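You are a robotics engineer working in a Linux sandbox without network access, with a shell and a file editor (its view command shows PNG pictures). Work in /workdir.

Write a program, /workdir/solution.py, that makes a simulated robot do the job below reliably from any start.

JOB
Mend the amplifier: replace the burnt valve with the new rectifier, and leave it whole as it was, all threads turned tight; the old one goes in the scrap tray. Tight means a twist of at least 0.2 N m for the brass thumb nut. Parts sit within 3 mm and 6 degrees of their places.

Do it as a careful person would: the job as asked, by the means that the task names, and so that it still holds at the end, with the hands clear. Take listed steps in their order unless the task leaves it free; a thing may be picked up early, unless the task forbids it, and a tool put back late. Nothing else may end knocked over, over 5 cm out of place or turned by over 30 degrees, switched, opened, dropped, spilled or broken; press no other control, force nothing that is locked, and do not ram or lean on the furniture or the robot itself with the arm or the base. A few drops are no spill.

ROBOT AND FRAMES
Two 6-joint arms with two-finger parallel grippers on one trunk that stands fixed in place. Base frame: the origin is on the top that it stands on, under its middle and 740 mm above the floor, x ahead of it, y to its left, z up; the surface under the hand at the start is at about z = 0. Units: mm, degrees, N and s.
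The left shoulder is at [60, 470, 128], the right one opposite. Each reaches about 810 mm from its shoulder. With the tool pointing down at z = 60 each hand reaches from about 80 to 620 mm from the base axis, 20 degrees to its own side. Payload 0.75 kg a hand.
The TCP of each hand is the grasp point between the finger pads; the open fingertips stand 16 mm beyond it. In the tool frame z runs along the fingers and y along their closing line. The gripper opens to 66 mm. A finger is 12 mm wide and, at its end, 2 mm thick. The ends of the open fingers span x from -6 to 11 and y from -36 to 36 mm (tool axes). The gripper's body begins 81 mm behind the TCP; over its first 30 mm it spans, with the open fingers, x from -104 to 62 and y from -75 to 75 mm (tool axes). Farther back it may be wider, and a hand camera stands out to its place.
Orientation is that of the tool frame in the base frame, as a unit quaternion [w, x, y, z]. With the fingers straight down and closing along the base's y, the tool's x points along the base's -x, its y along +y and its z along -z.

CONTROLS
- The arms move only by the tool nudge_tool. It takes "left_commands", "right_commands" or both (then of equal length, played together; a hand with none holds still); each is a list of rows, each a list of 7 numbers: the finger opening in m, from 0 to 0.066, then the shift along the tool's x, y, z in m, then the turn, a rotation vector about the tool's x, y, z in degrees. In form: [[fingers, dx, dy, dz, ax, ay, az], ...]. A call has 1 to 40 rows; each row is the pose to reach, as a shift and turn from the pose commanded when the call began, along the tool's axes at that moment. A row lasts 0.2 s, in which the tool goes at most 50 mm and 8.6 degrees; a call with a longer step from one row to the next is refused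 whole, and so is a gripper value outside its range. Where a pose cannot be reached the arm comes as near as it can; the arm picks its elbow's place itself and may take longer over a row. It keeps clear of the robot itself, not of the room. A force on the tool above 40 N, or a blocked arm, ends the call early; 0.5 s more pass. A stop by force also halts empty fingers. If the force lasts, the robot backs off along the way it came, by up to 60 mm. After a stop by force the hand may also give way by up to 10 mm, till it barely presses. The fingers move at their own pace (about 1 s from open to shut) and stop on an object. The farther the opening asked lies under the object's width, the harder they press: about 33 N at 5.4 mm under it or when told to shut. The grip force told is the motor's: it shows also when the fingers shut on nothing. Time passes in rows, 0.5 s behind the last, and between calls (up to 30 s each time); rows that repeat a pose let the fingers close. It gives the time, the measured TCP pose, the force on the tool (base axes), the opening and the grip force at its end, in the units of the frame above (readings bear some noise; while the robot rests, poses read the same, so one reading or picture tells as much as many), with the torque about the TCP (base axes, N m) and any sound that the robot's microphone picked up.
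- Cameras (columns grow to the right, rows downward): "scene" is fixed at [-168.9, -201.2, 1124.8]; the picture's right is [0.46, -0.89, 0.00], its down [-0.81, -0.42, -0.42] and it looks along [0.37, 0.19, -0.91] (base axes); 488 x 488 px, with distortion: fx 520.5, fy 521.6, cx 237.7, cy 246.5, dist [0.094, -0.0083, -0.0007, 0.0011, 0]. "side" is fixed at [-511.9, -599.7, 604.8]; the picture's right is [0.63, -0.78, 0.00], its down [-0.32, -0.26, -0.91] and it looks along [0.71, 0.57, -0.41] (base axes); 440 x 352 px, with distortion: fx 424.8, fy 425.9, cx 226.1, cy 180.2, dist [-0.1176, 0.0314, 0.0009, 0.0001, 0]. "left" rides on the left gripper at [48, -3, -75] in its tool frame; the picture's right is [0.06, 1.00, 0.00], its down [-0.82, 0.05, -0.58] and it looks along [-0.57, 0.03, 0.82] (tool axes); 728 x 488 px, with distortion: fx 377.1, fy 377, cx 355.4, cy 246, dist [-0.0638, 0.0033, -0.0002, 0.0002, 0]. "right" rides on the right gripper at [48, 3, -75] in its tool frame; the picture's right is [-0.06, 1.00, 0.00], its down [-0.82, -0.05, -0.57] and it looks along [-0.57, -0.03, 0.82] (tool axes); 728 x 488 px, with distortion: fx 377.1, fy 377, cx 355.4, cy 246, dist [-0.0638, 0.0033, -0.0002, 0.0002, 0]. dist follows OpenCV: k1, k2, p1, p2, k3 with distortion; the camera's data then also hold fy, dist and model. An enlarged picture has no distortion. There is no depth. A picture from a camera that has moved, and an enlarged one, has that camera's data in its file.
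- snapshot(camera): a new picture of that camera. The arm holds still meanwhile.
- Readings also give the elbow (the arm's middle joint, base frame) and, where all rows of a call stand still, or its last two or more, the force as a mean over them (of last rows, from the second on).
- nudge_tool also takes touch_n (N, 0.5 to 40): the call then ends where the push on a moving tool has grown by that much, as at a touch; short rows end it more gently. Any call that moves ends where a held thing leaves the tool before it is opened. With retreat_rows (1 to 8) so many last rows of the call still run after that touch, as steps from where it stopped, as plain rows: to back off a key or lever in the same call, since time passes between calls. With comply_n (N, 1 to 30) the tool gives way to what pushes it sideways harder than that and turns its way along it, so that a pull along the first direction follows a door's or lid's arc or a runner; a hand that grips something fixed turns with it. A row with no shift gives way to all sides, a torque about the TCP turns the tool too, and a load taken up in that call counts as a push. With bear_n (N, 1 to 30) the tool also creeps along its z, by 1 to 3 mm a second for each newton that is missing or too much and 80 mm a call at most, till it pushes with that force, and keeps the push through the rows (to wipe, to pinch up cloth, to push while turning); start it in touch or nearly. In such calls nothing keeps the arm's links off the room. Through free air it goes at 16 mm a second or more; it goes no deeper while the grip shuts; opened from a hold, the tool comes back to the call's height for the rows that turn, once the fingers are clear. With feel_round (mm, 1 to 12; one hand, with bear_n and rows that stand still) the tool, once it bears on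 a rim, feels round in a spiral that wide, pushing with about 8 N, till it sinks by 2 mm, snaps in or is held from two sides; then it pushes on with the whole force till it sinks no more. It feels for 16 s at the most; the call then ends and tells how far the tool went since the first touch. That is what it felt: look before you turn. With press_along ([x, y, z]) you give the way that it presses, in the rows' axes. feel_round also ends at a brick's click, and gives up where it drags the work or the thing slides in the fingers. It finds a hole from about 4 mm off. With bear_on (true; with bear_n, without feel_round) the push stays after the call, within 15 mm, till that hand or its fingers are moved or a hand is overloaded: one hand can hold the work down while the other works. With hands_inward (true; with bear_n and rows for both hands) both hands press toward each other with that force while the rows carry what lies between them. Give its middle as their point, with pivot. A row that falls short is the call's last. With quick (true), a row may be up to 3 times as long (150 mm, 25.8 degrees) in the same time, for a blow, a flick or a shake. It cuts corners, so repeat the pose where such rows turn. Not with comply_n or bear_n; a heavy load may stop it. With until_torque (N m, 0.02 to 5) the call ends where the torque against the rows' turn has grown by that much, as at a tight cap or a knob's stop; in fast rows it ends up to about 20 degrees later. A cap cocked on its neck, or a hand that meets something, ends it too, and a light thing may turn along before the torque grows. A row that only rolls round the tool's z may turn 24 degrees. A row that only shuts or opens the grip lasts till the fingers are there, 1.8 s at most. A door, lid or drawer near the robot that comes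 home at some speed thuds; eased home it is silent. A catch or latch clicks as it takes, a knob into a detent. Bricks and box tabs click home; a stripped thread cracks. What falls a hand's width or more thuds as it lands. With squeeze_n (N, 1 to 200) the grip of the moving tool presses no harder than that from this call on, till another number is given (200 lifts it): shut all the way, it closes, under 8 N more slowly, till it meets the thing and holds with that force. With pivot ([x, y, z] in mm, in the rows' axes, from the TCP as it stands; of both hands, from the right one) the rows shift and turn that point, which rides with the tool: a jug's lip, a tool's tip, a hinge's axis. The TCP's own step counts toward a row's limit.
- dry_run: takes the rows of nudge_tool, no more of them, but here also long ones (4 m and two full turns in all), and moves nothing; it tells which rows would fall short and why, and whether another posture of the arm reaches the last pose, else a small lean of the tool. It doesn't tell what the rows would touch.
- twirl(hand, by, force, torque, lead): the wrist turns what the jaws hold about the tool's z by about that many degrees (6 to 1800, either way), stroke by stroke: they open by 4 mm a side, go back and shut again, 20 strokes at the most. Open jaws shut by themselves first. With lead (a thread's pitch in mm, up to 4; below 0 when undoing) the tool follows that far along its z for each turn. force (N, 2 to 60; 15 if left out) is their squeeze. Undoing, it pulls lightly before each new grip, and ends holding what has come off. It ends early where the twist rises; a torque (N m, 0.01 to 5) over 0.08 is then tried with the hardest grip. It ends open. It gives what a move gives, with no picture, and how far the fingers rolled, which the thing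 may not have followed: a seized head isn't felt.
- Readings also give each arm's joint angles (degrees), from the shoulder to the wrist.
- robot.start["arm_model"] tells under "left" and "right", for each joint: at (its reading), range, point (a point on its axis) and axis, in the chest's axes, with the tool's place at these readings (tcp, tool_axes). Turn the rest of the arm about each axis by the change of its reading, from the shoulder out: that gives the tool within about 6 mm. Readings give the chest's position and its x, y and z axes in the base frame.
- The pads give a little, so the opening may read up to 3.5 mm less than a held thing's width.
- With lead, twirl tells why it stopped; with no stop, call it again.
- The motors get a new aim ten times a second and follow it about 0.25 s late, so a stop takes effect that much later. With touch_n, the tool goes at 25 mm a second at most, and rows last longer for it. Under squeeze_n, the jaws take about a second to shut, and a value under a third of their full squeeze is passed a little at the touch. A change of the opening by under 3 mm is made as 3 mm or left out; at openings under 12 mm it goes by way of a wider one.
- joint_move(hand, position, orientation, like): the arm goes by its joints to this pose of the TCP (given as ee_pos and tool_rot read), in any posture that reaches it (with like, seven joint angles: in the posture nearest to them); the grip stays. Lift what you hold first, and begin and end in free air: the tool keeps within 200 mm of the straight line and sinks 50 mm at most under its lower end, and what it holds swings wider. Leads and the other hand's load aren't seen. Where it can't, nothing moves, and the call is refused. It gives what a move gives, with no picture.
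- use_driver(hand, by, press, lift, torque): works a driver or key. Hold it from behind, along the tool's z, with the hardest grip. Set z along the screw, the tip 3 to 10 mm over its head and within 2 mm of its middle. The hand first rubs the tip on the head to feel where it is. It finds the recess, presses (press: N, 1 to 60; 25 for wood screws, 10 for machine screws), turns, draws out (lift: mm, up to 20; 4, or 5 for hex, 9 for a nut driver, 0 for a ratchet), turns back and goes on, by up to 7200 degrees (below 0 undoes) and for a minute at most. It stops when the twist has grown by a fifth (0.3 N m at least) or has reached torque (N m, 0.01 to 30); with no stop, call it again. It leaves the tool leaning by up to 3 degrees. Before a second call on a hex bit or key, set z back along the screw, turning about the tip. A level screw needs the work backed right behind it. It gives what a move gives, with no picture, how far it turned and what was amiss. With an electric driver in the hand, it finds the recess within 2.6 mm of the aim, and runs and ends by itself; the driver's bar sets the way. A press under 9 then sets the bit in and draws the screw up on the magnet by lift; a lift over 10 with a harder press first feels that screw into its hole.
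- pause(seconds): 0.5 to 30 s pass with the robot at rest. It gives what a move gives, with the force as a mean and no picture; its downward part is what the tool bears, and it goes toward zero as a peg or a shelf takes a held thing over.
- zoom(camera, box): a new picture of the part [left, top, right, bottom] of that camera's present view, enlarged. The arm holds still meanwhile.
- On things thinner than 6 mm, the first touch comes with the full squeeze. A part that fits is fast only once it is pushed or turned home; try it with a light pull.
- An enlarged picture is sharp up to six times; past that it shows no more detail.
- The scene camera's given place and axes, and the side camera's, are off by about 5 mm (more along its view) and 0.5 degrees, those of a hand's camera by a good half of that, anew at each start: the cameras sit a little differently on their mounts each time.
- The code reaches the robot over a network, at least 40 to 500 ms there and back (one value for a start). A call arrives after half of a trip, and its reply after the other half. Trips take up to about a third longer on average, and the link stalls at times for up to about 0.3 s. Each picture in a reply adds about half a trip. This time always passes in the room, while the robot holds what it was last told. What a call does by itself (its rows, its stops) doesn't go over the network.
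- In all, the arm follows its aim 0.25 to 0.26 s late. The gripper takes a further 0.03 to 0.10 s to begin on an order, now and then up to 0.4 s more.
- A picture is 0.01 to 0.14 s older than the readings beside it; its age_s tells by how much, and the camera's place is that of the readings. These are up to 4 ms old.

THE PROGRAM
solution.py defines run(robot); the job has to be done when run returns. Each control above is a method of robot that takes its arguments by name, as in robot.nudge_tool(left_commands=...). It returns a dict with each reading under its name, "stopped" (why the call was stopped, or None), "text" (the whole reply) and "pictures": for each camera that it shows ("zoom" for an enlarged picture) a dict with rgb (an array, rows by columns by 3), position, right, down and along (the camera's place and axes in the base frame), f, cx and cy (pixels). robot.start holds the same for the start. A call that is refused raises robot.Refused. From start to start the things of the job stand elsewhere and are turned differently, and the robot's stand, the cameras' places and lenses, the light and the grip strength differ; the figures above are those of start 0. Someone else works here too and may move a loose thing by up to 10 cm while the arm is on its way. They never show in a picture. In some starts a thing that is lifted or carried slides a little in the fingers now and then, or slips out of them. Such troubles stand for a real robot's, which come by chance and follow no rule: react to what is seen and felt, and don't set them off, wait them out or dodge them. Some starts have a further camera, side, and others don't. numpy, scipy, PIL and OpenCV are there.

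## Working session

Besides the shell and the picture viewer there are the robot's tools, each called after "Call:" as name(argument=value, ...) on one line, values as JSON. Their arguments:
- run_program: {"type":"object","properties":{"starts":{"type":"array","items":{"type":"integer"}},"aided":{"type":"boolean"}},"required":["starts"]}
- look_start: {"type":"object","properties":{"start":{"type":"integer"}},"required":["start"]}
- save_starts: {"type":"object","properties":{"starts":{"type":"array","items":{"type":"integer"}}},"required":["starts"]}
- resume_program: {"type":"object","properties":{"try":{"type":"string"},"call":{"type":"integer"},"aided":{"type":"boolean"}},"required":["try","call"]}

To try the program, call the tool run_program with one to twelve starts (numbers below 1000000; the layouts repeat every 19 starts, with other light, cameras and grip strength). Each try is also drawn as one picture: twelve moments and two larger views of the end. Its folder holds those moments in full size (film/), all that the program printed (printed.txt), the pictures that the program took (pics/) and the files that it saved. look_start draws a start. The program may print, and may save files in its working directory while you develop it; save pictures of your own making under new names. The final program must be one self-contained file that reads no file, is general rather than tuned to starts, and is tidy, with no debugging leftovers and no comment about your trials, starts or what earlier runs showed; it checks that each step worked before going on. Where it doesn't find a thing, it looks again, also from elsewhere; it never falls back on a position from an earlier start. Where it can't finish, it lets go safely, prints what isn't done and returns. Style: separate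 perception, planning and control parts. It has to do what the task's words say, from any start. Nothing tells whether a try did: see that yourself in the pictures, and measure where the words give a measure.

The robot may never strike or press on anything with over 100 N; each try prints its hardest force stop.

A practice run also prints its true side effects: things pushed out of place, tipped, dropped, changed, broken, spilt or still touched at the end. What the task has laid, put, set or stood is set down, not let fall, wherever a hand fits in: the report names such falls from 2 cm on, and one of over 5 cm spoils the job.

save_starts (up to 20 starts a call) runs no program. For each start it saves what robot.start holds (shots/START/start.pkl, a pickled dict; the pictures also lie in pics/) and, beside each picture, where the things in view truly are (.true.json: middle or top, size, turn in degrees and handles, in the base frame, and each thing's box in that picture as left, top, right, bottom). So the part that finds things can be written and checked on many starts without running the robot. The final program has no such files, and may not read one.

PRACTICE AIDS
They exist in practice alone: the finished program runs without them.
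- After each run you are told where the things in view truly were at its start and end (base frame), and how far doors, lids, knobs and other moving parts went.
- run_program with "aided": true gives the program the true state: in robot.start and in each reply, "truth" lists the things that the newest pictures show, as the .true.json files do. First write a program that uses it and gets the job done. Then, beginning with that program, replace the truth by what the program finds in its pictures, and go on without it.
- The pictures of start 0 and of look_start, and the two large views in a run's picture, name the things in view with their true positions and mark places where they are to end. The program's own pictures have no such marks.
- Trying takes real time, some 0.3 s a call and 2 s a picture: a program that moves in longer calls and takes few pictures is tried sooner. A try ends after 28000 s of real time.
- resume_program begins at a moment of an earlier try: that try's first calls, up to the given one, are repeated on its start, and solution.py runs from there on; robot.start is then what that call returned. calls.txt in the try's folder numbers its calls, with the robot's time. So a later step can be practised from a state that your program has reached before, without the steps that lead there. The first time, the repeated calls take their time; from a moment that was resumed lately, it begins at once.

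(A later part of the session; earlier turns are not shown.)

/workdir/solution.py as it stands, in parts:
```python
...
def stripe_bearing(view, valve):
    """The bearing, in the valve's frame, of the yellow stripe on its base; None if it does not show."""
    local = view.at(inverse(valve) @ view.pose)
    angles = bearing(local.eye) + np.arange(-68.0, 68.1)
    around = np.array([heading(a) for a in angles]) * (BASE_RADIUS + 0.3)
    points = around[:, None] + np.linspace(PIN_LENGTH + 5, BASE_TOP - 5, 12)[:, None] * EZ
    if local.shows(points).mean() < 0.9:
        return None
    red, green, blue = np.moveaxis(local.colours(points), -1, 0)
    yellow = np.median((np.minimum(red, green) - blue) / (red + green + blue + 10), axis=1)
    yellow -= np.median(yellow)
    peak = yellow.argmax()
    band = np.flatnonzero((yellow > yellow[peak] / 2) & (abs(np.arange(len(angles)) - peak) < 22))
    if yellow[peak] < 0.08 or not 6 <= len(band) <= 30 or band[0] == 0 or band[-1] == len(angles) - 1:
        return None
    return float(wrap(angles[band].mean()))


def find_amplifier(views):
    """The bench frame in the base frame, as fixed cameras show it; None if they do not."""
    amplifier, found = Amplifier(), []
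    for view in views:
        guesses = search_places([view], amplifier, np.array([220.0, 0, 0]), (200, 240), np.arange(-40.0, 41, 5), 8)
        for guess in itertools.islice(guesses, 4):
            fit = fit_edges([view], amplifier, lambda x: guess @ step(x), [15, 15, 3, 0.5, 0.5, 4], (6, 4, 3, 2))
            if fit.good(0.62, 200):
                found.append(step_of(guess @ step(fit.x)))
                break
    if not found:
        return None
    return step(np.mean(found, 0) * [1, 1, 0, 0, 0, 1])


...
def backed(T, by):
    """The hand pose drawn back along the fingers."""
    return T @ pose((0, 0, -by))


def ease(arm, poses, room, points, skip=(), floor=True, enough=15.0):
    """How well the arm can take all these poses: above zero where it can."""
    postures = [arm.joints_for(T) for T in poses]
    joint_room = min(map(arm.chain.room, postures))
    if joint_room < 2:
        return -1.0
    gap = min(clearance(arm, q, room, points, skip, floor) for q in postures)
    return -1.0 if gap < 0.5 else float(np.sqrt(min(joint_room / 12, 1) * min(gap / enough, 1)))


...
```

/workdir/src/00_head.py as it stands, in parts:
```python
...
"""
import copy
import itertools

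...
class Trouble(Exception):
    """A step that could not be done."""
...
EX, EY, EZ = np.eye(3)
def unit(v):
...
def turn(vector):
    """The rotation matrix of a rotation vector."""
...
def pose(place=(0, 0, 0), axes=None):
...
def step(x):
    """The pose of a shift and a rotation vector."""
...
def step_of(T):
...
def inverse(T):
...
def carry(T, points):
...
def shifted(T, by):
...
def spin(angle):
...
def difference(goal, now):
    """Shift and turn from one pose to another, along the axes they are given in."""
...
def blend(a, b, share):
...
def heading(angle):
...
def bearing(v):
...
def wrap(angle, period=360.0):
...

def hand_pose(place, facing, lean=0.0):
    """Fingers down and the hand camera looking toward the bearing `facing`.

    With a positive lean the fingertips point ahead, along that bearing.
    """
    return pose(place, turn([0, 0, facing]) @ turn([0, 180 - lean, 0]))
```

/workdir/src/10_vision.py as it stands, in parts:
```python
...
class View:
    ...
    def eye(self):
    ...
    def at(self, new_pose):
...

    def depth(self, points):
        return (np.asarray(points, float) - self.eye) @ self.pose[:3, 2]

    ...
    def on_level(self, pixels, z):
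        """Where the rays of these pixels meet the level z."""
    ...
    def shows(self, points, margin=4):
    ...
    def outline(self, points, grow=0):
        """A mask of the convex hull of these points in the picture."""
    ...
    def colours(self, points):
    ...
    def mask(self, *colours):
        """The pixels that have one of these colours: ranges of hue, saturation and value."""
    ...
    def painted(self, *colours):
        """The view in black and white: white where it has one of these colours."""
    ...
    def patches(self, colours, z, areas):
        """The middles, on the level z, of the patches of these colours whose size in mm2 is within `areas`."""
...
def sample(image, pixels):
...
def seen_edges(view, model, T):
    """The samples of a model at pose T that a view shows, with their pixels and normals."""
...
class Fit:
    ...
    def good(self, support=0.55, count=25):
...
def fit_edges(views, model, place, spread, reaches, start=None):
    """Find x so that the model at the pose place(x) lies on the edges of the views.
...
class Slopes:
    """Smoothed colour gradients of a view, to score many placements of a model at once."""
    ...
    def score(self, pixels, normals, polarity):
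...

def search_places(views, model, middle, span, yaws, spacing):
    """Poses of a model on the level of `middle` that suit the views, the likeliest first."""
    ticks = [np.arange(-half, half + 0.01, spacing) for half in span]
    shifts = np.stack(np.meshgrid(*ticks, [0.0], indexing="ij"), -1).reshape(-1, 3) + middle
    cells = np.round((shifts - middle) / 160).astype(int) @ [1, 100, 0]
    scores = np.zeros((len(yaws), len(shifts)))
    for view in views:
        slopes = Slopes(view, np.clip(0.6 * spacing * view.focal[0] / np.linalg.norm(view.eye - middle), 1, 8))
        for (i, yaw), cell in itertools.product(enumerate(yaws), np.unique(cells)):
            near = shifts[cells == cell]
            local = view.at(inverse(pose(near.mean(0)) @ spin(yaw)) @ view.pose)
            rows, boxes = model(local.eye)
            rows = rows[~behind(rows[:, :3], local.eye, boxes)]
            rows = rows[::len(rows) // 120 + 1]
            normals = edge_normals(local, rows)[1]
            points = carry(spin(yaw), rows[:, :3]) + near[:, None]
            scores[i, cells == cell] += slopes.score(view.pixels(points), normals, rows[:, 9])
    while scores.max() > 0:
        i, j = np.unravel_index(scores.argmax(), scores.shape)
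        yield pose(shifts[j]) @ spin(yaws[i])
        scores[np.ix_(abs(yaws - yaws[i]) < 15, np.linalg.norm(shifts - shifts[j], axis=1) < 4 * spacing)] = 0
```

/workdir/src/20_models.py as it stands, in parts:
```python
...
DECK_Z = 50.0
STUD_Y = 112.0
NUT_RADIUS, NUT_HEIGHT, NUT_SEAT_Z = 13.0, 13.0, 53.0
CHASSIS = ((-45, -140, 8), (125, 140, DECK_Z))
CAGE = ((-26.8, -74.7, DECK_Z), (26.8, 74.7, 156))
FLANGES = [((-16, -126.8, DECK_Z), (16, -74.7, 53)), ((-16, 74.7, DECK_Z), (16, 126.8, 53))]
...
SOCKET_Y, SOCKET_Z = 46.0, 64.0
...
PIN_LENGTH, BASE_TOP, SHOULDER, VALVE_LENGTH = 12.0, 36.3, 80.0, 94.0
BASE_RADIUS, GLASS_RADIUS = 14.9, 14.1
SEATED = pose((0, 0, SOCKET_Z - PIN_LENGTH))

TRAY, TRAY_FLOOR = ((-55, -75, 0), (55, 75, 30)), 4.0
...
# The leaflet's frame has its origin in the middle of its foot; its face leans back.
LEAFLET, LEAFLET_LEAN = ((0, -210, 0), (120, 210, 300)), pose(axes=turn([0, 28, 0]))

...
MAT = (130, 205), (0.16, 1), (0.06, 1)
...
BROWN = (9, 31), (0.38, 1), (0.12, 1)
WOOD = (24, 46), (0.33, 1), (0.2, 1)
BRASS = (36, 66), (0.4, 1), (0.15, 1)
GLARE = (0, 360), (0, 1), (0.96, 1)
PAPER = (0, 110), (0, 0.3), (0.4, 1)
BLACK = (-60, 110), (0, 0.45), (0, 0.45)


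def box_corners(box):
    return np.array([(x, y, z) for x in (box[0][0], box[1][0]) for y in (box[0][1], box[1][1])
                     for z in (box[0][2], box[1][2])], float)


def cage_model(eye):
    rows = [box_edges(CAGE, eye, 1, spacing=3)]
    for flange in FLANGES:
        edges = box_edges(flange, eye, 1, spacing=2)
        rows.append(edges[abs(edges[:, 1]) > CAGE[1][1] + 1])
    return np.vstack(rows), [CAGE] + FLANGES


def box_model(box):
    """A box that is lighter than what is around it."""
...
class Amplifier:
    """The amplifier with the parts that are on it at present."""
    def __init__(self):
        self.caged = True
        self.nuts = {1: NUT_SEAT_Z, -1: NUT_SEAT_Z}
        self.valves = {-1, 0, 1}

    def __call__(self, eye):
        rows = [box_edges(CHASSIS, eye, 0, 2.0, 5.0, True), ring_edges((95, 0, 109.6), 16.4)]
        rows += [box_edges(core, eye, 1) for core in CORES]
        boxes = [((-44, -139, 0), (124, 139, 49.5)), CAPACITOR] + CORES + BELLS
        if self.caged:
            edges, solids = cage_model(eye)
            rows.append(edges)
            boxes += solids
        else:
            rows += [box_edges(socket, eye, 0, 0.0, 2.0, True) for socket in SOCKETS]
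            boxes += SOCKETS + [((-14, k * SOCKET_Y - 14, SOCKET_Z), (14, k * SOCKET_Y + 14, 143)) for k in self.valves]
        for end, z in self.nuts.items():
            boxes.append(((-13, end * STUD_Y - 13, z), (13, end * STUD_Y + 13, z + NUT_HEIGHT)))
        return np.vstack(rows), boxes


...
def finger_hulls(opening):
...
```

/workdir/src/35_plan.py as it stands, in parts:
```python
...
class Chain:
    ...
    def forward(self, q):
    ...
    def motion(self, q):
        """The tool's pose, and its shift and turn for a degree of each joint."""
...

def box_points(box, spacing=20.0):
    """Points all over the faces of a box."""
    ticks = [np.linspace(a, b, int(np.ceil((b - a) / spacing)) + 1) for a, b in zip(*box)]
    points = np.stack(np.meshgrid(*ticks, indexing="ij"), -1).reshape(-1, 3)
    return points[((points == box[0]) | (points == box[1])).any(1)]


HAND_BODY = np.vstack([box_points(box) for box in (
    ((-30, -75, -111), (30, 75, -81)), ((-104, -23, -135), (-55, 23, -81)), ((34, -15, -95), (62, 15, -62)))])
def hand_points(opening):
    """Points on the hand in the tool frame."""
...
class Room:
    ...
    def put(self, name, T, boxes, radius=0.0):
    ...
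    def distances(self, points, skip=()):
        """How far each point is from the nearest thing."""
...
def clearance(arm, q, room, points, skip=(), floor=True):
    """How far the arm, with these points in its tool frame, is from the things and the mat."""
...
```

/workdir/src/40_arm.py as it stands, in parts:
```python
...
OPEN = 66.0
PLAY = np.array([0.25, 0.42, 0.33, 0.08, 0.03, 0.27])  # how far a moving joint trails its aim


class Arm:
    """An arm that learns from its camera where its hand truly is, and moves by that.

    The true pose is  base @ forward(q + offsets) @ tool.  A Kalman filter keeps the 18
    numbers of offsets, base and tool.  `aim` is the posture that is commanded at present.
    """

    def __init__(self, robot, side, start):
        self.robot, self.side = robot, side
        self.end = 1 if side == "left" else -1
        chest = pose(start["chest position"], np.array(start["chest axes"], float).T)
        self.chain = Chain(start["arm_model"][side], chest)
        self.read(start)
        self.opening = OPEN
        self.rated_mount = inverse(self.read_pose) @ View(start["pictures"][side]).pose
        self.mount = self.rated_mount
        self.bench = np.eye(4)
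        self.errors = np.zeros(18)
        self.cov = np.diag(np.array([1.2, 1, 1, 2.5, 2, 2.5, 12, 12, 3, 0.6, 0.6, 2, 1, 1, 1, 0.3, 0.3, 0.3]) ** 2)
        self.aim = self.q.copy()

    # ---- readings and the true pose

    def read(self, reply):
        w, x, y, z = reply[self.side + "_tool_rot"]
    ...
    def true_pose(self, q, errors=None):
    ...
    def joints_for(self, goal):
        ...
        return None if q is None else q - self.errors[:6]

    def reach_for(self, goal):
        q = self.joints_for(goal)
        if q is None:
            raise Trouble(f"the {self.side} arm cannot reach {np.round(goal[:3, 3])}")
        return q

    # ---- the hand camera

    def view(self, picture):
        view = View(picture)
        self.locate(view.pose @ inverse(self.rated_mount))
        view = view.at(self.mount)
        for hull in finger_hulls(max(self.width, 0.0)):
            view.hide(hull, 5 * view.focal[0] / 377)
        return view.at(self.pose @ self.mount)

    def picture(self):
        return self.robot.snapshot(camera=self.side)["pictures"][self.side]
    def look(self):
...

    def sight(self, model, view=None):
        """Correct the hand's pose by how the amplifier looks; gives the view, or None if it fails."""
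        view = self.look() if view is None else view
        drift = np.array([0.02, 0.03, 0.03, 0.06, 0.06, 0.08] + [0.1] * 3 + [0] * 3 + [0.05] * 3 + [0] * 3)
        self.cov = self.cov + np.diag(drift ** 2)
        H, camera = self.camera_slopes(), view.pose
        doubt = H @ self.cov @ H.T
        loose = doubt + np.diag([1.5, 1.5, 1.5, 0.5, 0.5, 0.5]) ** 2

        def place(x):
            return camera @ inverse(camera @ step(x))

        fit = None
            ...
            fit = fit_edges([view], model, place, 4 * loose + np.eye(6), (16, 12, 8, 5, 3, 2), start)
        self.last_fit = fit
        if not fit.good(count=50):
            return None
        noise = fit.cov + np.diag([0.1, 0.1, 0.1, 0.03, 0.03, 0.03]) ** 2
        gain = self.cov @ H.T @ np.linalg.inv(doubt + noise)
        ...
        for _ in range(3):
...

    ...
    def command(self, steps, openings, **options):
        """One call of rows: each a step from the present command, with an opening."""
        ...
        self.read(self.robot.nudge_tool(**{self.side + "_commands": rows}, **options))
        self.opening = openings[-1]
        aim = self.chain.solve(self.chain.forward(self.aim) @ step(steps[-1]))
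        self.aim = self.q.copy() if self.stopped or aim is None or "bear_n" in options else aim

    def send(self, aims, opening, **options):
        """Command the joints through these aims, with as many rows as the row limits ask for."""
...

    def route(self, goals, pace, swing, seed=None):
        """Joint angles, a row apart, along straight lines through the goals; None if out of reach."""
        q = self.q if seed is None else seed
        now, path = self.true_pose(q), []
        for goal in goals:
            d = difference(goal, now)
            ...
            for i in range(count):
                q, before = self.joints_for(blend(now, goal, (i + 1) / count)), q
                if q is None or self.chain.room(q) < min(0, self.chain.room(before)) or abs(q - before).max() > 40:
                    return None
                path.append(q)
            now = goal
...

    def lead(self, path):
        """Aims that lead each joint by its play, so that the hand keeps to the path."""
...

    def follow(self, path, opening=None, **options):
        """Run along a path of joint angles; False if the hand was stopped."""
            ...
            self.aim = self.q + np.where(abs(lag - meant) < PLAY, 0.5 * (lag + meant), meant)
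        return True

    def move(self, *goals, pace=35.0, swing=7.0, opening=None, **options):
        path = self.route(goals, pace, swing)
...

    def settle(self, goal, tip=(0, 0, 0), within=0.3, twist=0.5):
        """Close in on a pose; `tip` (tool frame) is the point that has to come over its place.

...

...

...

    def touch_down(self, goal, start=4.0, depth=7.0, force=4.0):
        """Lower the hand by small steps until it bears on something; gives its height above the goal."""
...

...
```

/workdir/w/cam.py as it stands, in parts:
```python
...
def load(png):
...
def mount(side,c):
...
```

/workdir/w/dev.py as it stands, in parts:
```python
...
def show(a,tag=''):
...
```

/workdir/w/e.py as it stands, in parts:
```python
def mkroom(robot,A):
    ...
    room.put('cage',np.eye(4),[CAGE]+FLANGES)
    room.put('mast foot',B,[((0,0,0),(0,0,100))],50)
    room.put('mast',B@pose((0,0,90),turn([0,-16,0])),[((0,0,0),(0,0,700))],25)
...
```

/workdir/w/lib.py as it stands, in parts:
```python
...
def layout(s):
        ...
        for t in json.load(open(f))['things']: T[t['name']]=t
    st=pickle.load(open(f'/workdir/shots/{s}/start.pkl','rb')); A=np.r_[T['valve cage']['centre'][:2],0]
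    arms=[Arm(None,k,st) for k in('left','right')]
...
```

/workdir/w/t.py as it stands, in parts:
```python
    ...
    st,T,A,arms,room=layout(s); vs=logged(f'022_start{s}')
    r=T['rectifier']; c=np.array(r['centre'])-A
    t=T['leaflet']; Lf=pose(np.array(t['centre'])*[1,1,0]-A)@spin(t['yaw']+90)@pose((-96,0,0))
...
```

```bash
cd /workdir; cp -r src w/src_old; python3 - <<'E'
# ---- vision
s=open('src/10_vision.py').read()
s=s.replace('''    def depth(self, points):''','''    def unmasked(self):
        view = copy.copy(self)
        view.blind = np.zeros_like(self.blind)
        return view

    def depth(self, points):''')
s=s.replace('''def search_places(''','''def refit(views, model, guess, spread, reach=20, finest=2):
    """The pose near a guess that lays the model on the views, and its fit."""
    reaches = [r for r in (30, 20, 12, 8, 5, 3, 2) if finest <= r <= reach]
    fit = fit_edges(views, model, lambda x: guess @ step(x), np.maximum(spread, 0.01), reaches)
    return guess @ step(fit.x), fit


def search_places(''')
s=s.rstrip()+'''


def find_outline(views, model, middle, span, yaws, count):
    """The pose of a model that stands on the level of `middle` within `span` of it, or None."""
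    found = [refit(views, model, guess, [10, 10, 2, 0.5, 0.5, 6], 20, 8)
             for guess in itertools.islice(search_places(views, model, middle, span, yaws, 8), 3)]
    found = [(fit.count, level(T)) for T, fit in found if fit.good(0.7, count)]
    return max(found, key=lambda pair: pair[0])[1] if found else None
'''
open('src/10_vision.py','w').write(s)

# ---- head
s=open('src/00_head.py').read()
s=s.replace('import copy\n','import contextlib\nimport copy\n')
s=s.replace('''def hand_pose(''','''def level(T):
    """The pose stood upright."""
    return pose(T[:3, 3]) @ spin(bearing(T[:3, 0]))


def box_points(box, spacing=20.0):
    """Points all over the faces of a box."""
    ticks = [np.linspace(a, b, int(np.ceil((b - a) / spacing)) + 1) for a, b in zip(*box)]
    points = np.stack(np.meshgrid(*ticks, indexing="ij"), -1).reshape(-1, 3)
    return points[((points == box[0]) | (points == box[1])).any(1)]


def disc_points(radius, count=12):
    """Points on the rim of a level disc, half way in, and in its middle."""
    rim = np.array([heading(a) for a in np.arange(count) * 360.0 / count]) * radius
    return np.vstack([rim, rim / 2, np.zeros(3)])


def grid_points(middle, reach, spacing):
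    """Points of a grid on the mat within `reach` of a point, the nearest first."""
    ticks = np.arange(-(reach // spacing), reach // spacing + 1) * spacing
    points = sorted(((x, y, 0.0) for x in ticks for y in ticks if np.hypot(x, y) <= reach), key=np.linalg.norm)
    return np.array(points) + [middle[0], middle[1], 0]


def hand_pose(''')
open('src/00_head.py','w').write(s)

# ---- models
s=open('src/20_models.py').read()
a=s.index('def box_corners'); b=s.index('def cage_model'); s=s[:a]+s[b:]
s=s.replace('''SEATED = pose((0, 0, SOCKET_Z - PIN_LENGTH))
''','')
s=s.replace('''NUT_RADIUS, NUT_HEIGHT, NUT_SEAT_Z = 13.0, 13.0, 53.0''','''NUT_RADIUS, NUT_HEIGHT = 13.0, 13.0
NUT_SEAT_Z, THREAD_TOP, STUD_TOP = 53.0, 59.0, 62.0''')
s=s.replace('''LEAFLET, LEAFLET_LEAN = ((0, -210, 0), (120, 210, 300)), pose(axes=turn([0, 28, 0]))''','''LEAFLET, LEAFLET_LEAN = ((0, -210, 0), (120, 210, 300)), pose(axes=turn([0, 28, 0]))''')
s=s.replace('''BLACK = (-60, 110), (0, 0.45), (0, 0.45)
''','''

def seated_valve(socket):
    return pose((0, socket * SOCKET_Y, SOCKET_Z - PIN_LENGTH))


def on_stud(end, z):
    return pose((0, end * STUD_Y, z))


def ground(point):
    """The height of what a thing at this place would lie on."""
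    (x0, y0, _), (x1, y1, _) = CHASSIS
    return DECK_Z if x0 < point[0] < x1 and y0 < point[1] < y1 else 0.0
''')
s=s.replace('''        self.caged = True
''','''        self.cage = np.eye(4)
''')
s=s.replace('''        if self.caged:
            edges, solids = cage_model(eye)
            rows.append(edges)
''','''        if self.cage is not None:
            edges, solids = cage_model(eye)
            rows.append(np.c_[carry(self.cage, edges[:, :3]), edges[:, 3:]])
''')
open('src/20_models.py','w').write(s)

s=open('src/35_plan.py').read()
a=s.index('def box_points'); b=s.index('HAND_BODY ='); s=s[:a]+s[b:]
open('src/35_plan.py','w').write(s)
E
cat > src/30_find.py <<'E'


# ======================================================================================
# Perception: finding the things
# ======================================================================================

def find_amplifier(views):
    """The bench frame in the base frame, as fixed cameras show it; None if they do not."""
    amplifier, found = Amplifier(), []
    for view in views:
        guesses = search_places([view], amplifier, np.array([220.0, 0, 0]), (200, 240), np.arange(-40.0, 41, 5), 8)
        for guess in itertools.islice(guesses, 4):
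            fit = fit_edges([view], amplifier, lambda x: guess @ step(x), [15, 15, 3, 0.5, 0.5, 4], (6, 4, 3, 2))
            if fit.good(0.62, 200):
                found.append(step_of(guess @ step(fit.x)))
                break
    return step(np.mean(found, 0) * [1, 1, 0, 0, 0, 1]) if found else None


def find_leaflet(view):
    """The pose of the leaflet's face, or None."""
    foot = find_outline([view.painted(PAPER)], leaflet_model, np.array([200.0, 250, 0]), (130, 260),
                        np.arange(-30.0, 31, 5), 50)
    return None if foot is None else foot @ LEAFLET_LEAN


def share_of(view, colours, points):
    """The share of these points at which the view has one of the colours."""
    return float(sample(view.mask(*colours).astype(np.float32), view.pixels(points)).mean())


def valve_skin(view, valve, z0, z1):
    """Points on the side of a valve that faces the camera."""
    toward = bearing(carry(inverse(valve), view.eye))
    return carry(valve, [heading(toward + a) * GLASS_RADIUS + z * EZ
                         for a in range(-60, 61, 10) for z in np.linspace(z0, z1, 8)])


def blackness(view, valve):
    """Near 1 for a valve with black glass, near 0 for a clear one."""
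    glass = view.colours(valve_skin(view, valve, 44, 66)).max(-1)
    return 1 - np.median(glass) / np.median(view.image[~view.blind].max(-1))


def find_burnt_socket(view):
    """Which socket holds the valve with a brown base and black glass; None if that is not plain."""
    marks = {}
    for socket in (-1, 0, 1):
        valve = seated_valve(socket)
        base = valve_skin(view, valve, PIN_LENGTH + 3, BASE_TOP - 3)
        marks[socket] = share_of(view, [BROWN], base) + np.clip(blackness(view, valve), 0, 0.7)
    second, first = sorted(marks, key=marks.get)[-2:]
    return first if marks[first] > max(0.8, marks[second] + 0.3) else None


def stripe_bearing(view, valve):
    """The bearing, in the valve's frame, of the yellow stripe on its base; None if it does not show."""
    local = view.at(inverse(valve) @ view.pose)
    angles = bearing(local.eye) + np.arange(-68.0, 68.1)
    around = np.array([heading(a) for a in angles]) * (BASE_RADIUS + 0.3)
    points = around[:, None] + np.linspace(PIN_LENGTH + 5, BASE_TOP - 5, 12)[:, None] * EZ
    if local.shows(points).mean() < 0.9:
        return None
    red, green, blue = np.moveaxis(local.colours(points), -1, 0)
    yellow = np.median((np.minimum(red, green) - blue) / (red + green + blue + 10), axis=1)
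    yellow -= np.median(yellow)
    peak = yellow.argmax()
    band = np.flatnonzero((yellow > yellow[peak] / 2) & (abs(np.arange(len(angles)) - peak) < 22))
    if yellow[peak] < 0.08 or not 6 <= len(band) <= 30 or band[0] == 0 or band[-1] == len(angles) - 1:
        return None
    return float(wrap(angles[band].mean()))


class Mat:
    """Where the mat has been seen bare."""

    def __init__(self):
        self.views = []

    def add(self, view):
        self.views.append(view.painted(MAT))

    def bare(self, points):
        seen = np.zeros(np.shape(points)[:-1], bool)
        for view in self.views:
            seen |= view.shows(points) & (view.colours(points)[..., 0] > 200)
        return seen


class Part:
    """A loose thing with its last known pose; it is `lost` while that is in doubt.

    Its shape is made of boxes, rounded sideways by `radius`.  `width` is what the fingers
    read when they hold it.  Each kind has `find`, which gives its pose in a view, or None.
    """

    def __init__(self, name, model, boxes, radius=0.0, width=None):
        self.name, self.model, self.boxes, self.radius, self.width = name, model, boxes, radius, width
        core = np.vstack([box_points(box, 26) for box in boxes])
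        self.points = np.vstack([core + rim for rim in disc_points(radius, 8)[:8]]) if radius else core
        self.pose, self.lost = None, True

    @property
    def middle(self):
        return carry(self.pose, np.mean(self.boxes[0], 0))


class Box(Part):
    """A plain box of certain colours that stands on the mat."""

    def __init__(self, name, box, colours):
        super().__init__(name, box_model(box), [box])
        self.colours, self.size = colours, np.subtract(box[1], box[0])

    def find(self, view):
        x, y, z = self.size
        places = view.patches(self.colours, z / 2, (0.3 * x * y, 1.9 * x * y))
        for place in places + ([] if self.pose is None else [self.middle]):
            T = find_outline([view.painted(*self.colours)], self.model, place * [1, 1, 0], (y / 3, y / 3),
                             np.arange(-90.0, 90, 6), 0.25 * (x + y))
            if T is not None:
                return T
        return None


class Cage(Part):
    """The valve cage; its frame is the bench frame when it is in its place."""

    def __init__(self):
        super().__init__("valve cage", cage_model, [CAGE] + FLANGES, width=53.4)

    def find(self, view):
        last = level(self.pose)
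        guesses = [self.pose, shifted(last, (ground(last[:3, 3]) - DECK_Z - last[2, 3]) * EZ)]
        for guess in itertools.chain(guesses, self.elsewhere(view)):
            T, fit = refit([view], self.model, guess, [6, 6, 4, 1.5, 1.5, 4])
            if fit.good(0.7, 70):
                return T
        return None

    def elsewhere(self, view):
        ahead = view.on_level((view.width / 2, view.height / 3), 0.0)
        yaws = bearing(self.pose[:3, 0]) + np.arange(-85.0, 86, 5)
        yield from itertools.islice(search_places([view], self.model, ahead - DECK_Z * EZ, (160, 160), yaws, 8), 3)


class Nut(Part):
    """A thumb nut; `twin` is the other one, which is not to be taken for it."""

    def __init__(self, name):
        super().__init__(name, nut_model, [((0, 0, 0), (0, 0, NUT_HEIGHT))], NUT_RADIUS, 23.3)
        self.twin = None

    def find(self, view):
        guesses = [level(self.pose)] + [pose((top[0], top[1], z)) for z in (0.0, DECK_Z) for top in view.patches(
            [BRASS, GLARE], z + 0.8 * NUT_HEIGHT, (250, 1100)) if ground(top) == z]
        found = []
        for guess in guesses:
            T, fit = refit([view], self.model, pose(guess[:3, 3]), [4, 4, 4, 0, 0, 0], 12)
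            place = T[:3, 3]
            around = place + disc_points(NUT_RADIUS + 9)[:12]
            rests = abs(place[2] - 5 - DECK_Z) < 12 if ground(place) else share_of(view, [MAT], around) > 0.4
            if fit.good(0.5, 30) and rests and np.linalg.norm(place - self.twin.pose[:3, 3]) > 20:
                found.append((fit.support - np.linalg.norm(place - self.pose[:3, 3]) / 1000, T))
        return max(found, key=lambda pair: pair[0])[1] if found else None


class Valve(Part):
    """A valve with a brown base; it is `keyed` while its pose also tells where its stripe is."""

    def __init__(self, name, burnt):
        super().__init__(name, valve_model, [((0, 0, 0), (0, 0, VALVE_LENGTH))], BASE_RADIUS, 26.7)
        self.burnt, self.keyed = burnt, False

    @property
    def upright(self):
        return self.pose[2, 2] > 0.9

    def find(self, view):
        slopes = Slopes(view, 2.0)
        brown, foreign = (view.mask(*colours).astype(np.float32) for colours in ([BROWN], [MAT, BROWN, WOOD]))

        def merit(T):
            rows, pixels, normals = seen_edges(view, self.model, T)
            if len(rows) < 50:
                return -1.0
            base = view.pixels(valve_skin(view, T, PIN_LENGTH + 3, BASE_TOP - 3))
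            glass = view.pixels(valve_skin(view, T, BASE_TOP + 5, SHOULDER))
            return slopes.score(pixels, normals, rows[:, 9]) + sample(brown, base).mean() - sample(foreign, glass).mean()

        def best(guesses, reach):
            found = [(1.7, None)]
            for guess in guesses:
                spread = [5, 5, 2, 0.5, 0.5, 0] if guess[2, 2] > 0.9 else [5, 5, 5, 5, 5, 0]
                T, fit = refit([view], self.model, guess, spread, reach)
                if fit.good(0.45, 35) and (blackness(view, T) > 0.5) == self.burnt:
                    found.append((fit.support + merit(T), T))
            return max(found, key=lambda pair: pair[0])[1]

        def guesses():
            for z in (0.0, DECK_Z):
                for base in view.patches([BROWN], z + BASE_RADIUS, (150, 1300)):
                    if ground(base) == z:
                        yield from sorted((lying_valve(base, d) for d in range(0, 360, 8)), key=merit)[-3:]
                        yield pose(view.on_level(view.pixels(base), z + 24) - 24 * EZ)

        T = None if self.pose is None else best([self.pose], 20)
        if T is None:
            T, self.keyed = best(guesses(), 12), False
        return T


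def lying_valve(base, direction):
    """The pose of a valve that lies with the middle of its base there and its dome toward a bearing."""
    axis = unit(heading(direction) - 0.03 * EZ)
    side = unit(np.cross(axis, EZ))
    return pose(base - axis * (PIN_LENGTH + BASE_TOP) / 2, np.c_[side, np.cross(axis, side), axis])
E
sed -n 1,50p src/20_models.py
```

```text
# ======================================================================================
# Perception: the shapes of the things
# ======================================================================================

DECK_Z = 50.0
STUD_Y = 112.0
NUT_RADIUS, NUT_HEIGHT = 13.0, 13.0
NUT_SEAT_Z, THREAD_TOP, STUD_TOP = 53.0, 59.0, 62.0
CHASSIS = ((-45, -140, 8), (125, 140, DECK_Z))
CAGE = ((-26.8, -74.7, DECK_Z), (26.8, 74.7, 156))
FLANGES = [((-16, -126.8, DECK_Z), (16, -74.7, 53)), ((-16, 74.7, DECK_Z), (16, 126.8, 53))]
CORES = [((78.2, -112.8, DECK_Z), (105.9, -37.1, 112)), ((78.2, 37.1, DECK_Z), (105.9, 112.8, 112))]
BELLS = [((66, -107, 49), (119, -43, 107)), ((66, 43, 49), (119, 107, 107))]
CAPACITOR = ((79, -16, DECK_Z), (111, 16, 108))
SOCKET_Y, SOCKET_Z = 46.0, 64.0
SOCKETS = [((-16, y - 16, DECK_Z), (16, y + 16, SOCKET_Z)) for y in (-SOCKET_Y, 0, SOCKET_Y)]

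# A valve's frame has its origin between the pin tips, z toward the dome and its stripe at -x.
PIN_LENGTH, BASE_TOP, SHOULDER, VALVE_LENGTH = 12.0, 36.3, 80.0, 94.0
BASE_RADIUS, GLASS_RADIUS = 14.9, 14.1

TRAY, TRAY_FLOOR = ((-55, -75, 0), (55, 75, 30)), 4.0
STAND = ((-35, -35, 0), (35, 35, 18))
# The leaflet's frame has its origin in the middle of its foot; its face leans back.
LEAFLET, LEAFLET_LEAN = ((0, -210, 0), (120, 210, 300)), pose(axes=turn([0, 28, 0]))

# Colours as ranges of hue, saturation and value.
MAT = (130, 205), (0.16, 1), (0.06, 1)
RED = (-14, 13), (0.45, 1), (0.12, 1)
BROWN = (9, 31), (0.38, 1), (0.12, 1)
WOOD = (24, 46), (0.33, 1), (0.2, 1)
BRASS = (36, 66), (0.4, 1), (0.15, 1)
GLARE = (0, 360), (0, 1), (0.96, 1)
PAPER = (0, 110), (0, 0.3), (0.4, 1)


def seated_valve(socket):
    return pose((0, socket * SOCKET_Y, SOCKET_Z - PIN_LENGTH))


def on_stud(end, z):
    return pose((0, end * STUD_Y, z))


def ground(point):
    """The height of what a thing at this place would lie on."""
    (x0, y0, _), (x1, y1, _) = CHASSIS
    return DECK_Z if x0 < point[0] < x1 and y0 < point[1] < y1 else 0.0
```

```bash
cd /workdir; cat > src/36_grips.py <<'E'


# ======================================================================================
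# Planning: grips and places
# ======================================================================================

NUT_GRIP, VALVE_GRIP, CAGE_GRIP = 20.0, 72.0, 143.0  # heights of the grasp point in each part's frame
CAGE_LIFT = 110.0  # so far up, the cage is clear of the valves


def backed(T, by):
    """The hand pose drawn back along the fingers."""
    return T @ pose((0, 0, -by))


def ease(arm, poses, room, points, skip=(), floor=True, enough=15.0):
    """How well the arm can take all these poses: above zero where it can."""
    postures = [arm.joints_for(T) for T in poses]
    joint_room = min(map(arm.chain.room, postures))
    if joint_room < 2:
        return -1.0
    gap = min(clearance(arm, q, room, points, skip, floor) for q in postures)
    return -1.0 if gap < 0.5 else float(np.sqrt(min(joint_room / 12, 1) * min(gap / enough, 1)))


def best_of(options, rate):
    """The option whose rating, less its cost, is highest, or None; options are (cost, option) pairs."""
    best, merit = None, -np.inf
    for cost, option in sorted(options, key=lambda pair: pair[0]):
        if 1 - cost <= merit:
            break
        rating = rate(option)
        if rating > 0 and rating - cost > merit:
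            best, merit = option, rating - cost
    return best


def needed(plan, what):
    if plan is None:
        raise Trouble(f"found no {what}")
    return plan


def place_robot(room, arms):
    """Put the robot's own fixed parts into the room."""
    for arm in arms:
        foot = arm.base(arm.errors) @ pose(carry(arm.chain.chest, arm.chain.points[0]) * [1, 1, 0])
        room.put(arm.side + " plate", foot, [((0, 0, 0), (0, 0, 18))], 110)
        room.put(arm.side + " drum", foot, [((0, 0, 0), (0, 0, 175))], 72)
        room.put(arm.side + " box", foot, [((-205, -60, 0), (0, 60, 60))])
    middle = blend(*[arm.base(arm.errors) for arm in arms], 0.5)
    room.put("mast foot", middle, [((0, 0, 0), (0, 0, 100))], 50)
    room.put("mast", middle @ pose((0, 0, 90), turn([0, -16, 0])), [((0, 0, 0), (0, 0, 700))], 25)


def look_pose(arm, room, point, distance, facing=None, enough=40.0):
    """A hand pose whose camera has the point at that distance, clear of the fingers in its picture."""
    point = np.asarray(point, float)
    facing = bearing(point - arm.shoulder) if facing is None else facing
    target, points, options = arm.mount[:3, 3] + distance * unit([-0.3, 0, 1]), arm.outline(OPEN), []
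    for swing, lean in itertools.product((0, 30, -30, 60, -60, 90, -90, 135, -135), (0, 12, -12, 25, 40)):
        T = hand_pose((0, 0, 0), facing + swing, lean)
        options.append((abs(swing) / 300 + abs(lean) / 100, shifted(T, point - carry(T, target))))
    return best_of(options, lambda T: ease(arm, [T], room, points, enough=enough))


def mat_spots(room, mat, middle, reach, free):
    """Places within `reach` of a point where the mat is bare for `free` all round."""
    spots = grid_points(middle, reach, 25.0)
    spots = spots[room.distances(spots + 5 * EZ) >= free]
    return spots[mat.bare(spots[:, None] + disc_points(0.8 * free)).all(1)]


def stud_grip(end, z, swing):
    """The hand at a nut on its stud; the cage leaves it room to swing by 20 degrees either way."""
    return hand_pose((0, end * STUD_Y, z + NUT_GRIP), swing - 90 * end)


def nut_grip(arm, room, nut):
    """A hand pose that takes a loose nut, with the camera toward the amplifier if it can be."""
    place, points = nut.pose[:3, 3] + NUT_GRIP * EZ, hand_points(40)
    options = [(abs(swing) / 400, hand_pose(place, swing - 90 * arm.end)) for swing in range(-180, 180, 15)]
    return best_of(options, lambda T: ease(arm, [T, backed(T, 55)], room, points, [nut.name], False, 8))


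def nut_place(arm, room, mat, shunned):
    """A pose for the held nut on the mat: near its stud, but away from the shunned points."""
    stud, points, options = on_stud(arm.end, 0)[:3, 3], arm.outline(44), []
    for spot in mat_spots(room, mat, stud, 300, 45):
        crowding = sum(max(0, 150 - np.linalg.norm((spot - point)[:2])) for point in shunned)
        T = hand_pose(spot + NUT_GRIP * EZ, -90 * arm.end) @ arm.held
        options.append((np.linalg.norm(spot - stud) / 1000 + crowding / 200, shifted(level(T), -T[2, 3] * EZ)))
    return best_of(options, lambda T: ease(arm, [backed(T @ inverse(arm.held), by) for by in (0, 55)],
                                           room, points, floor=False, enough=25))


def cage_grip(arm, room, cage):
    """A hand pose, in the cage's frame, that suits both where the cage is and its place on the amplifier."""
    points = hand_points(OPEN)
    options = [(abs(lean) / 50 + (facing < 0) / 10, hand_pose(CAGE_GRIP * EZ, facing, lean))
               for facing in (90, -90) for lean in range(-20, 21, 5)]
    return best_of(options, lambda T: ease(arm, [cage.pose @ T, shifted(cage.pose @ T, 45 * EZ), T,
                                                 shifted(T, CAGE_LIFT * EZ)], room, points, [cage.name, "valves"]))


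def cage_place(arm, room, mat):
    """A pose for the held cage on the mat, well clear of everything."""
    footprint = box_points(((-45, -140, 0), (45, 140, 0)), 30)
    points, options = arm.outline(OPEN), []
    for yaw in (0, 30, -30, 60, -60):
        spots = grid_points(arm.shoulder, 450, 30.0)
        prints = spots[:, None] + carry(spin(yaw), footprint)
        bare = mat.bare(prints).mean(1) > 0.97
        for spot, print_ in zip(spots[bare], prints[bare]):
            gap = room.distances(print_ + 5 * EZ).min()
            if gap > 5:
                cost = np.linalg.norm(spot) / 2000 + abs(yaw) / 600 + max(0, 50 - gap) / 100
                options.append((cost, pose(spot - DECK_Z * EZ) @ spin(yaw)))
    return best_of(options, lambda T: ease(arm, [shifted(T @ inverse(arm.held), z * EZ) for z in (0, 90)],
                                           room, points, floor=False, enough=30))


def socket_grip(arm, room, seat, standing=None):
    """A hand pose, in a valve's frame, that suits it in its socket and where it stands, if it does."""
    points = hand_points(40)
    options = [(abs(facing) / 400 + lean / 30, hand_pose(VALVE_GRIP * EZ, facing, lean))
               for facing in range(-180, 180, 15) for lean in (0, 6, 12, 18, 24)]

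    def rate(T):
        rating = ease(arm, [seat @ T, shifted(seat @ T, 45 * EZ)], room, points, enough=4)
        if rating > 0 and standing is not None:
            poses = [standing @ T, shifted(standing @ T, 50 * EZ)]
            rating = min(rating, ease(arm, poses, room, points, ["rectifier"]))
        return rating

    return best_of(options, rate)


def socket_porch(arm, room, seated):
    """The pose from which the hand carries a valve straight in between its neighbours, and back out."""
    options = [(rank / 20, shifted(seated, by)) for rank, by in enumerate(
        [(-55, 0, 30), (-50, 0, 60), (0, 0, 110), (-40, 0, 100), (-45, 0, 30)])]
    over, points = shifted(seated, 30 * EZ), arm.outline()
    return best_of(options, lambda T: min(ease(arm, [T], room, points),
                                          ease(arm, [blend(T, over, 0.5)], room, points, enough=2)))


def lying_grip(arm, room, valve, name, for_standing):
    """A hand pose and an opening that take a lying valve by its glass.

    To stand the valve up afterwards, the fingers have to lean toward its pins.
    """
    axis, floor, options = valve[:3, 2], ground(carry(valve, VALVE_LENGTH / 2 * EZ)), []
    up, points = unit(EZ - axis * axis[2]), {opening: hand_points(opening) for opening in (42, 35)}
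    leans = (35, 25, 45, 15) if for_standing else (0, 15, -15, -30, 30)
    for (rank, lean), side, along, roll, opening in itertools.product(
            enumerate(leans), (1, -1), (66, 74, 56, 46), (0, 7, -7), points):
        top = turn(axis * roll) @ up
        z, y = -turn(np.cross(top, axis) * lean) @ top, side * np.cross(top, axis)
        T = pose(carry(valve, along * EZ), np.c_[np.cross(y, z), y, z])
        tips = carry(T, [(x, k * opening / 2, 16) for x in (-6, 11) for k in (-1, 1)])
        T = backed(T, (floor + 1.5 - tips[:, 2].min()) / -z[2])
        if not for_standing or carry(inverse(valve) @ T, HAND_BODY)[:, 2].min() > 12:
            options.append((0.06 * rank + 0.01 * abs(along - 68) + 0.03 * abs(roll) + 0.03 * (42 - opening), (T, opening)))
    return best_of(options, lambda option: ease(
        arm, [option[0], backed(option[0], 50), shifted(option[0], 40 * EZ)], room, points[option[1]], [name], False, 10))


def standing_place(arm, room, mat):
    """A pose for the held valve on its pins, where it can be looked at and taken from every side."""
    if carry(inverse(arm.held), HAND_BODY)[:, 2].min() < 8:
        return None
    fingers, points, options = bearing(inverse(arm.held)[:3, 2]), hand_points(60), []
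    for spot in mat_spots(room, mat, arm.shoulder, 460, 50):
        out = spot - arm.shoulder
        for swing in (0, 20, -20, 40, -40):
            cost = 0.002 * abs(np.linalg.norm(out[:2]) - 370) + 0.004 * abs(swing) + 0.001 * np.linalg.norm(spot)
            options.append((cost, pose(spot) @ spin(bearing(out) + swing - fingers)))

    def rate(T):
        hand, facing = T @ inverse(arm.held), bearing(T[:3, 3] - arm.shoulder)
        rating = ease(arm, [hand, shifted(hand, 30 * EZ), backed(hand, 70)], room, points, floor=False, enough=12)
        tops = [hand_pose(T[:3, 3] + z * EZ, facing + swing) for z, swing in ((72, 0), (140, 0), (72, 120), (72, -120))]
        return rating if rating < 0 else min(rating, ease(arm, tops, room, points))

    return best_of(options, rate)


def laying_way(arm, room, places, floor):
    """Hand poses that lay the held valve down, and its pose then; places are pairs of middle and bearing.

    The valve touches with its pins and, held lightly, tips over between the fingers.
    """
    grasp, tips, points, options = inverse(arm.held)[:3, 3], np.vstack(finger_hulls(30)), hand_points(44), []
    for (rank, (middle, direction)), lean in itertools.product(enumerate(places), range(-35, 46, 5)):
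        hand = hand_pose((0, 0, 0), 0, lean)
        hand = spin(direction - bearing((hand @ arm.held)[:3, 2])) @ hand
        axes = (hand @ arm.held)[:3, :3]
        rise = np.degrees(np.arcsin(axes[2, 2]))
        if not -4 < rise < 62:
            continue
        way, lowest = [], floor + 2.5 - carry(hand, tips)[:, 2].min()
        for angle in np.linspace(rise, 0, int(abs(rise) / 6) + 2):
            cos, sin = heading(angle)[:2]
            pins = middle * [1, 1, 0] - VALVE_LENGTH / 2 * heading(direction)
            pins[2] = floor + max(7 * cos, BASE_RADIUS * cos - PIN_LENGTH * sin)
            valve = pose(pins, turn(np.cross(EZ, heading(direction)) * (rise - angle)) @ axes)
            place = carry(valve, grasp)
            way.append(shifted(hand, np.r_[place[:2], max(place[2], lowest)]))
        options.append((rank / 100 + abs(rise) / 100 + abs(lean) / 200, (way, valve)))
    return best_of(options, lambda option: ease(
        arm, [shifted(option[0][0], 40 * EZ), option[0][0], option[0][-1]], room, points, floor=False, enough=8))
E
python3 - <<'E'
s=open('/workdir/src/40_arm.py').read()
s=s.replace('''PLAY = np.array([0.25, 0.42, 0.33, 0.08, 0.03, 0.27])  # how far a moving joint trails its aim
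''','''PLAY = np.array([0.25, 0.42, 0.33, 0.08, 0.03, 0.27])  # how far a moving joint trails its aim
STIFFNESS = np.array([43.0, 265.0, 227.0, 10.4, 37.1, 10.4])  # of each joint, in N m a radian
''')
s=s.replace('''    numbers of offsets, base and tool.  `aim` is the posture that is commanded at present.
''','''    numbers of offsets, base and tool.  `aim` is the posture that is commanded at present.
    `load` is the part in the fingers, if any, and `held` its pose in the tool frame.
''')
s=s.replace('''        self.aim = self.q.copy()

''','''        self.aim = self.q.copy()
        self.load = self.held = self.last_view = None
        self.resting = False

''',1)
s=s.replace('''    # ---- the hand camera
''','''    def outline(self, opening=0.0):
        """Points on the hand and its load, in the tool frame."""
        if self.load is None:
            return hand_points(max(self.width, opening or 0.0))
        return np.vstack([hand_points(self.width), carry(self.held, self.load.points)])

    @property
    def slipped(self):
        return self.load is not None and abs(self.width - self.load.width) > 7

    def heard(self, sound):
        return any(line.startswith("heard") and sound in line for line in self.text.splitlines())

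    # ---- the hand camera
''')
s=s.replace('''        for hull in finger_hulls(max(self.width, 0.0)):
''','''        hulls = finger_hulls(max(self.width, 0.0))
        for hull in hulls + ([] if self.load is None else [carry(self.held, self.load.points)]):
''')
s=s.replace('''    def sight(self, model, view=None):
        """Correct the hand's pose by how the amplifier looks; gives the view, or None if it fails."""
        view = self.look() if view is None else view
''','''    def sight(self, model, view):
        """Correct the hand's pose by how the amplifier looks in a view; tells whether it was seen."""
''')
s=s.replace('''        self.last_fit = fit
        if not fit.good(count=50):
            return None
''','''        if not fit.good(count=50):
            return False
''')
s=s.replace('''        return view.at(self.pose @ self.mount)

    # ---- moves''','''        return True

    # ---- moves''')
s=s.replace('''        self.opening = openings[-1]
''','''        self.opening, self.resting = openings[-1], False
''')
s=s.replace('''        self.aim = self.q.copy() if self.stopped or aim is None or "bear_n" in options else aim
''','''        self.aim = self.q.copy() if self.stopped or aim is None else aim
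''')
a=s.index('    def send('); b=s.index('    def route(')
s=s[:a]+'''    def send(self, aims, opening=None):
        """Command the joints through these aims, with as many rows as the row limits ask for."""
        last = self.chain.forward(self.aim)
        back, steps = inverse(last), []
        for aim in map(self.chain.forward, aims):
            d = difference(aim, last)
            count = int(max(np.linalg.norm(d[:3]) / 48, np.linalg.norm(d[3:]) / 8.3)) + 1
            steps += [step_of(back @ blend(last, aim, (i + 1) / count)) for i in range(count)]
            last = aim
        self.command(steps, [self.opening if opening is None else opening] * len(steps))
        if self.stopped:
            raise Trouble(f"the {self.side} hand was {self.stopped}")
        if self.slipped:
            raise Trouble(f"the {self.load.name} has slipped out of the fingers")

'''+s[b:]
s=s.replace('''    def route(self, goals, pace, swing, seed=None):
        """Joint angles, a row apart, along straight lines through the goals; None if out of reach."""
        q = self.q if seed is None else seed
        now, path = self.true_pose(q), []
''','''    def route(self, goals, pace, swing):
        """Joint angles, a row apart, along straight lines through the goals."""
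        q, now, path = self.q, self.pose, []
''')
s=s.replace('''                q, before = self.joints_for(blend(now, goal, (i + 1) / count)), q
                if q is None or self.chain.room(q) < min(0, self.chain.room(before)) or abs(q - before).max() > 40:
                    return None
''','''                q, before = self.reach_for(blend(now, goal, (i + 1) / count)), q
                if self.chain.room(q) < min(-3, self.chain.room(before)) or abs(q - before).max() > 40:
                    raise Trouble(f"the {self.side} arm cannot go straight to {np.round(goal[:3, 3])}")
''')
a=s.index('    def follow('); b=s.index('    def settle(')
s=s[:a]+'''    def follow(self, path, opening=None):
        """Run along a path of joint angles."""
        for first in range(0, len(path), 18):
            aims, meant = self.lead(path[first:first + 18])
            self.send(aims, opening)
            lag = self.aim - self.q
            self.aim = self.q + np.where(abs(lag - meant) < PLAY, 0.5 * (lag + meant), meant)

    def move(self, *goals, pace=15.0, swing=7.0, opening=None):
        self.follow(self.route(goals, pace, swing), opening)

'''+s[b:]
a=s.index('    def touch_down(')
s=s[:a]+'''    def touch_down(self, goal, start, depth, expected=2.0):
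        """Lower the hand by small steps until it bears on something; gives its height above the goal.

        Friction shows as force, so above the `expected` height only a clear halt counts.
        """
        self.move(shifted(goal, start * EZ), pace=4.0)
        free = max(self.force[2], 0.0)
        for z in np.arange(start - 2, -depth, -2.0):
            self.send(self.lead([self.reach_for(shifted(goal, z * EZ))])[0])
            height = self.place[2] - goal[2, 3]
            if height - z > 6 or (height < expected and height - z > 1.5 and self.force[2] - free > 4):
                break
        return self.place[2] - goal[2, 3]

    def strain(self, goal, force, straight=0.0):
        """Aim past a pose by as much as makes the soft joints give this upward force there.

        With `straight` near 1 the force is less pure, but the hand springs straight up if it comes free.
        """
        q = self.reach_for(goal)
        torques = np.degrees(self.chain.motion(q)[1][2]) * force / 1000
        pure = q + np.degrees(torques / STIFFNESS)
        upright = self.joints_for(shifted(goal, (self.true_pose(pure)[2, 3] - goal[2, 3]) * EZ))
        self.send([pure if upright is None else pure + straight * (upright - pure)] * 2)

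    def relax(self):
        """Take the strain off the joints, so that the hand does not spring when it lets go."""
        self.command([step_of(inverse(self.chain.forward(self.aim)) @ blend(
            self.chain.forward(self.aim), self.chain.forward(self.q), share)) for share in (0.5, 1, 1)], [self.opening] * 3)

    def grip(self, opening, squeeze=200):
        self.command(np.zeros((2, 6)), [opening] * 2, squeeze_n=squeeze)

    def roll(self, rows, **options):
        """Turn about the fingers' axis; each row is an opening and an angle, clockwise from above."""
        self.command([(0, 0, 0, 0, 0, angle) for _, angle in rows], [opening for opening, _ in rows], **options)
'''
open('/workdir/src/40_arm.py','w').write(s)
s=open('/workdir/src/20_models.py').read()
s=s.replace('''TRAY, TRAY_FLOOR = ((-55, -75, 0), (55, 75, 30)), 4.0
''','''TRAY, TRAY_FLOOR = ((-55, -75, 0), (55, 75, 30)), 4.0
TRAY_WALLS = [((-55, -75, 0), (-51, 75, 30)), ((51, -75, 0), (55, 75, 30)),
              ((-55, -75, 0), (55, -71, 30)), ((-55, 71, 0), (55, 75, 30))]
''')
open('/workdir/src/20_models.py','w').write(s)
E
```

```text
(no output)
```

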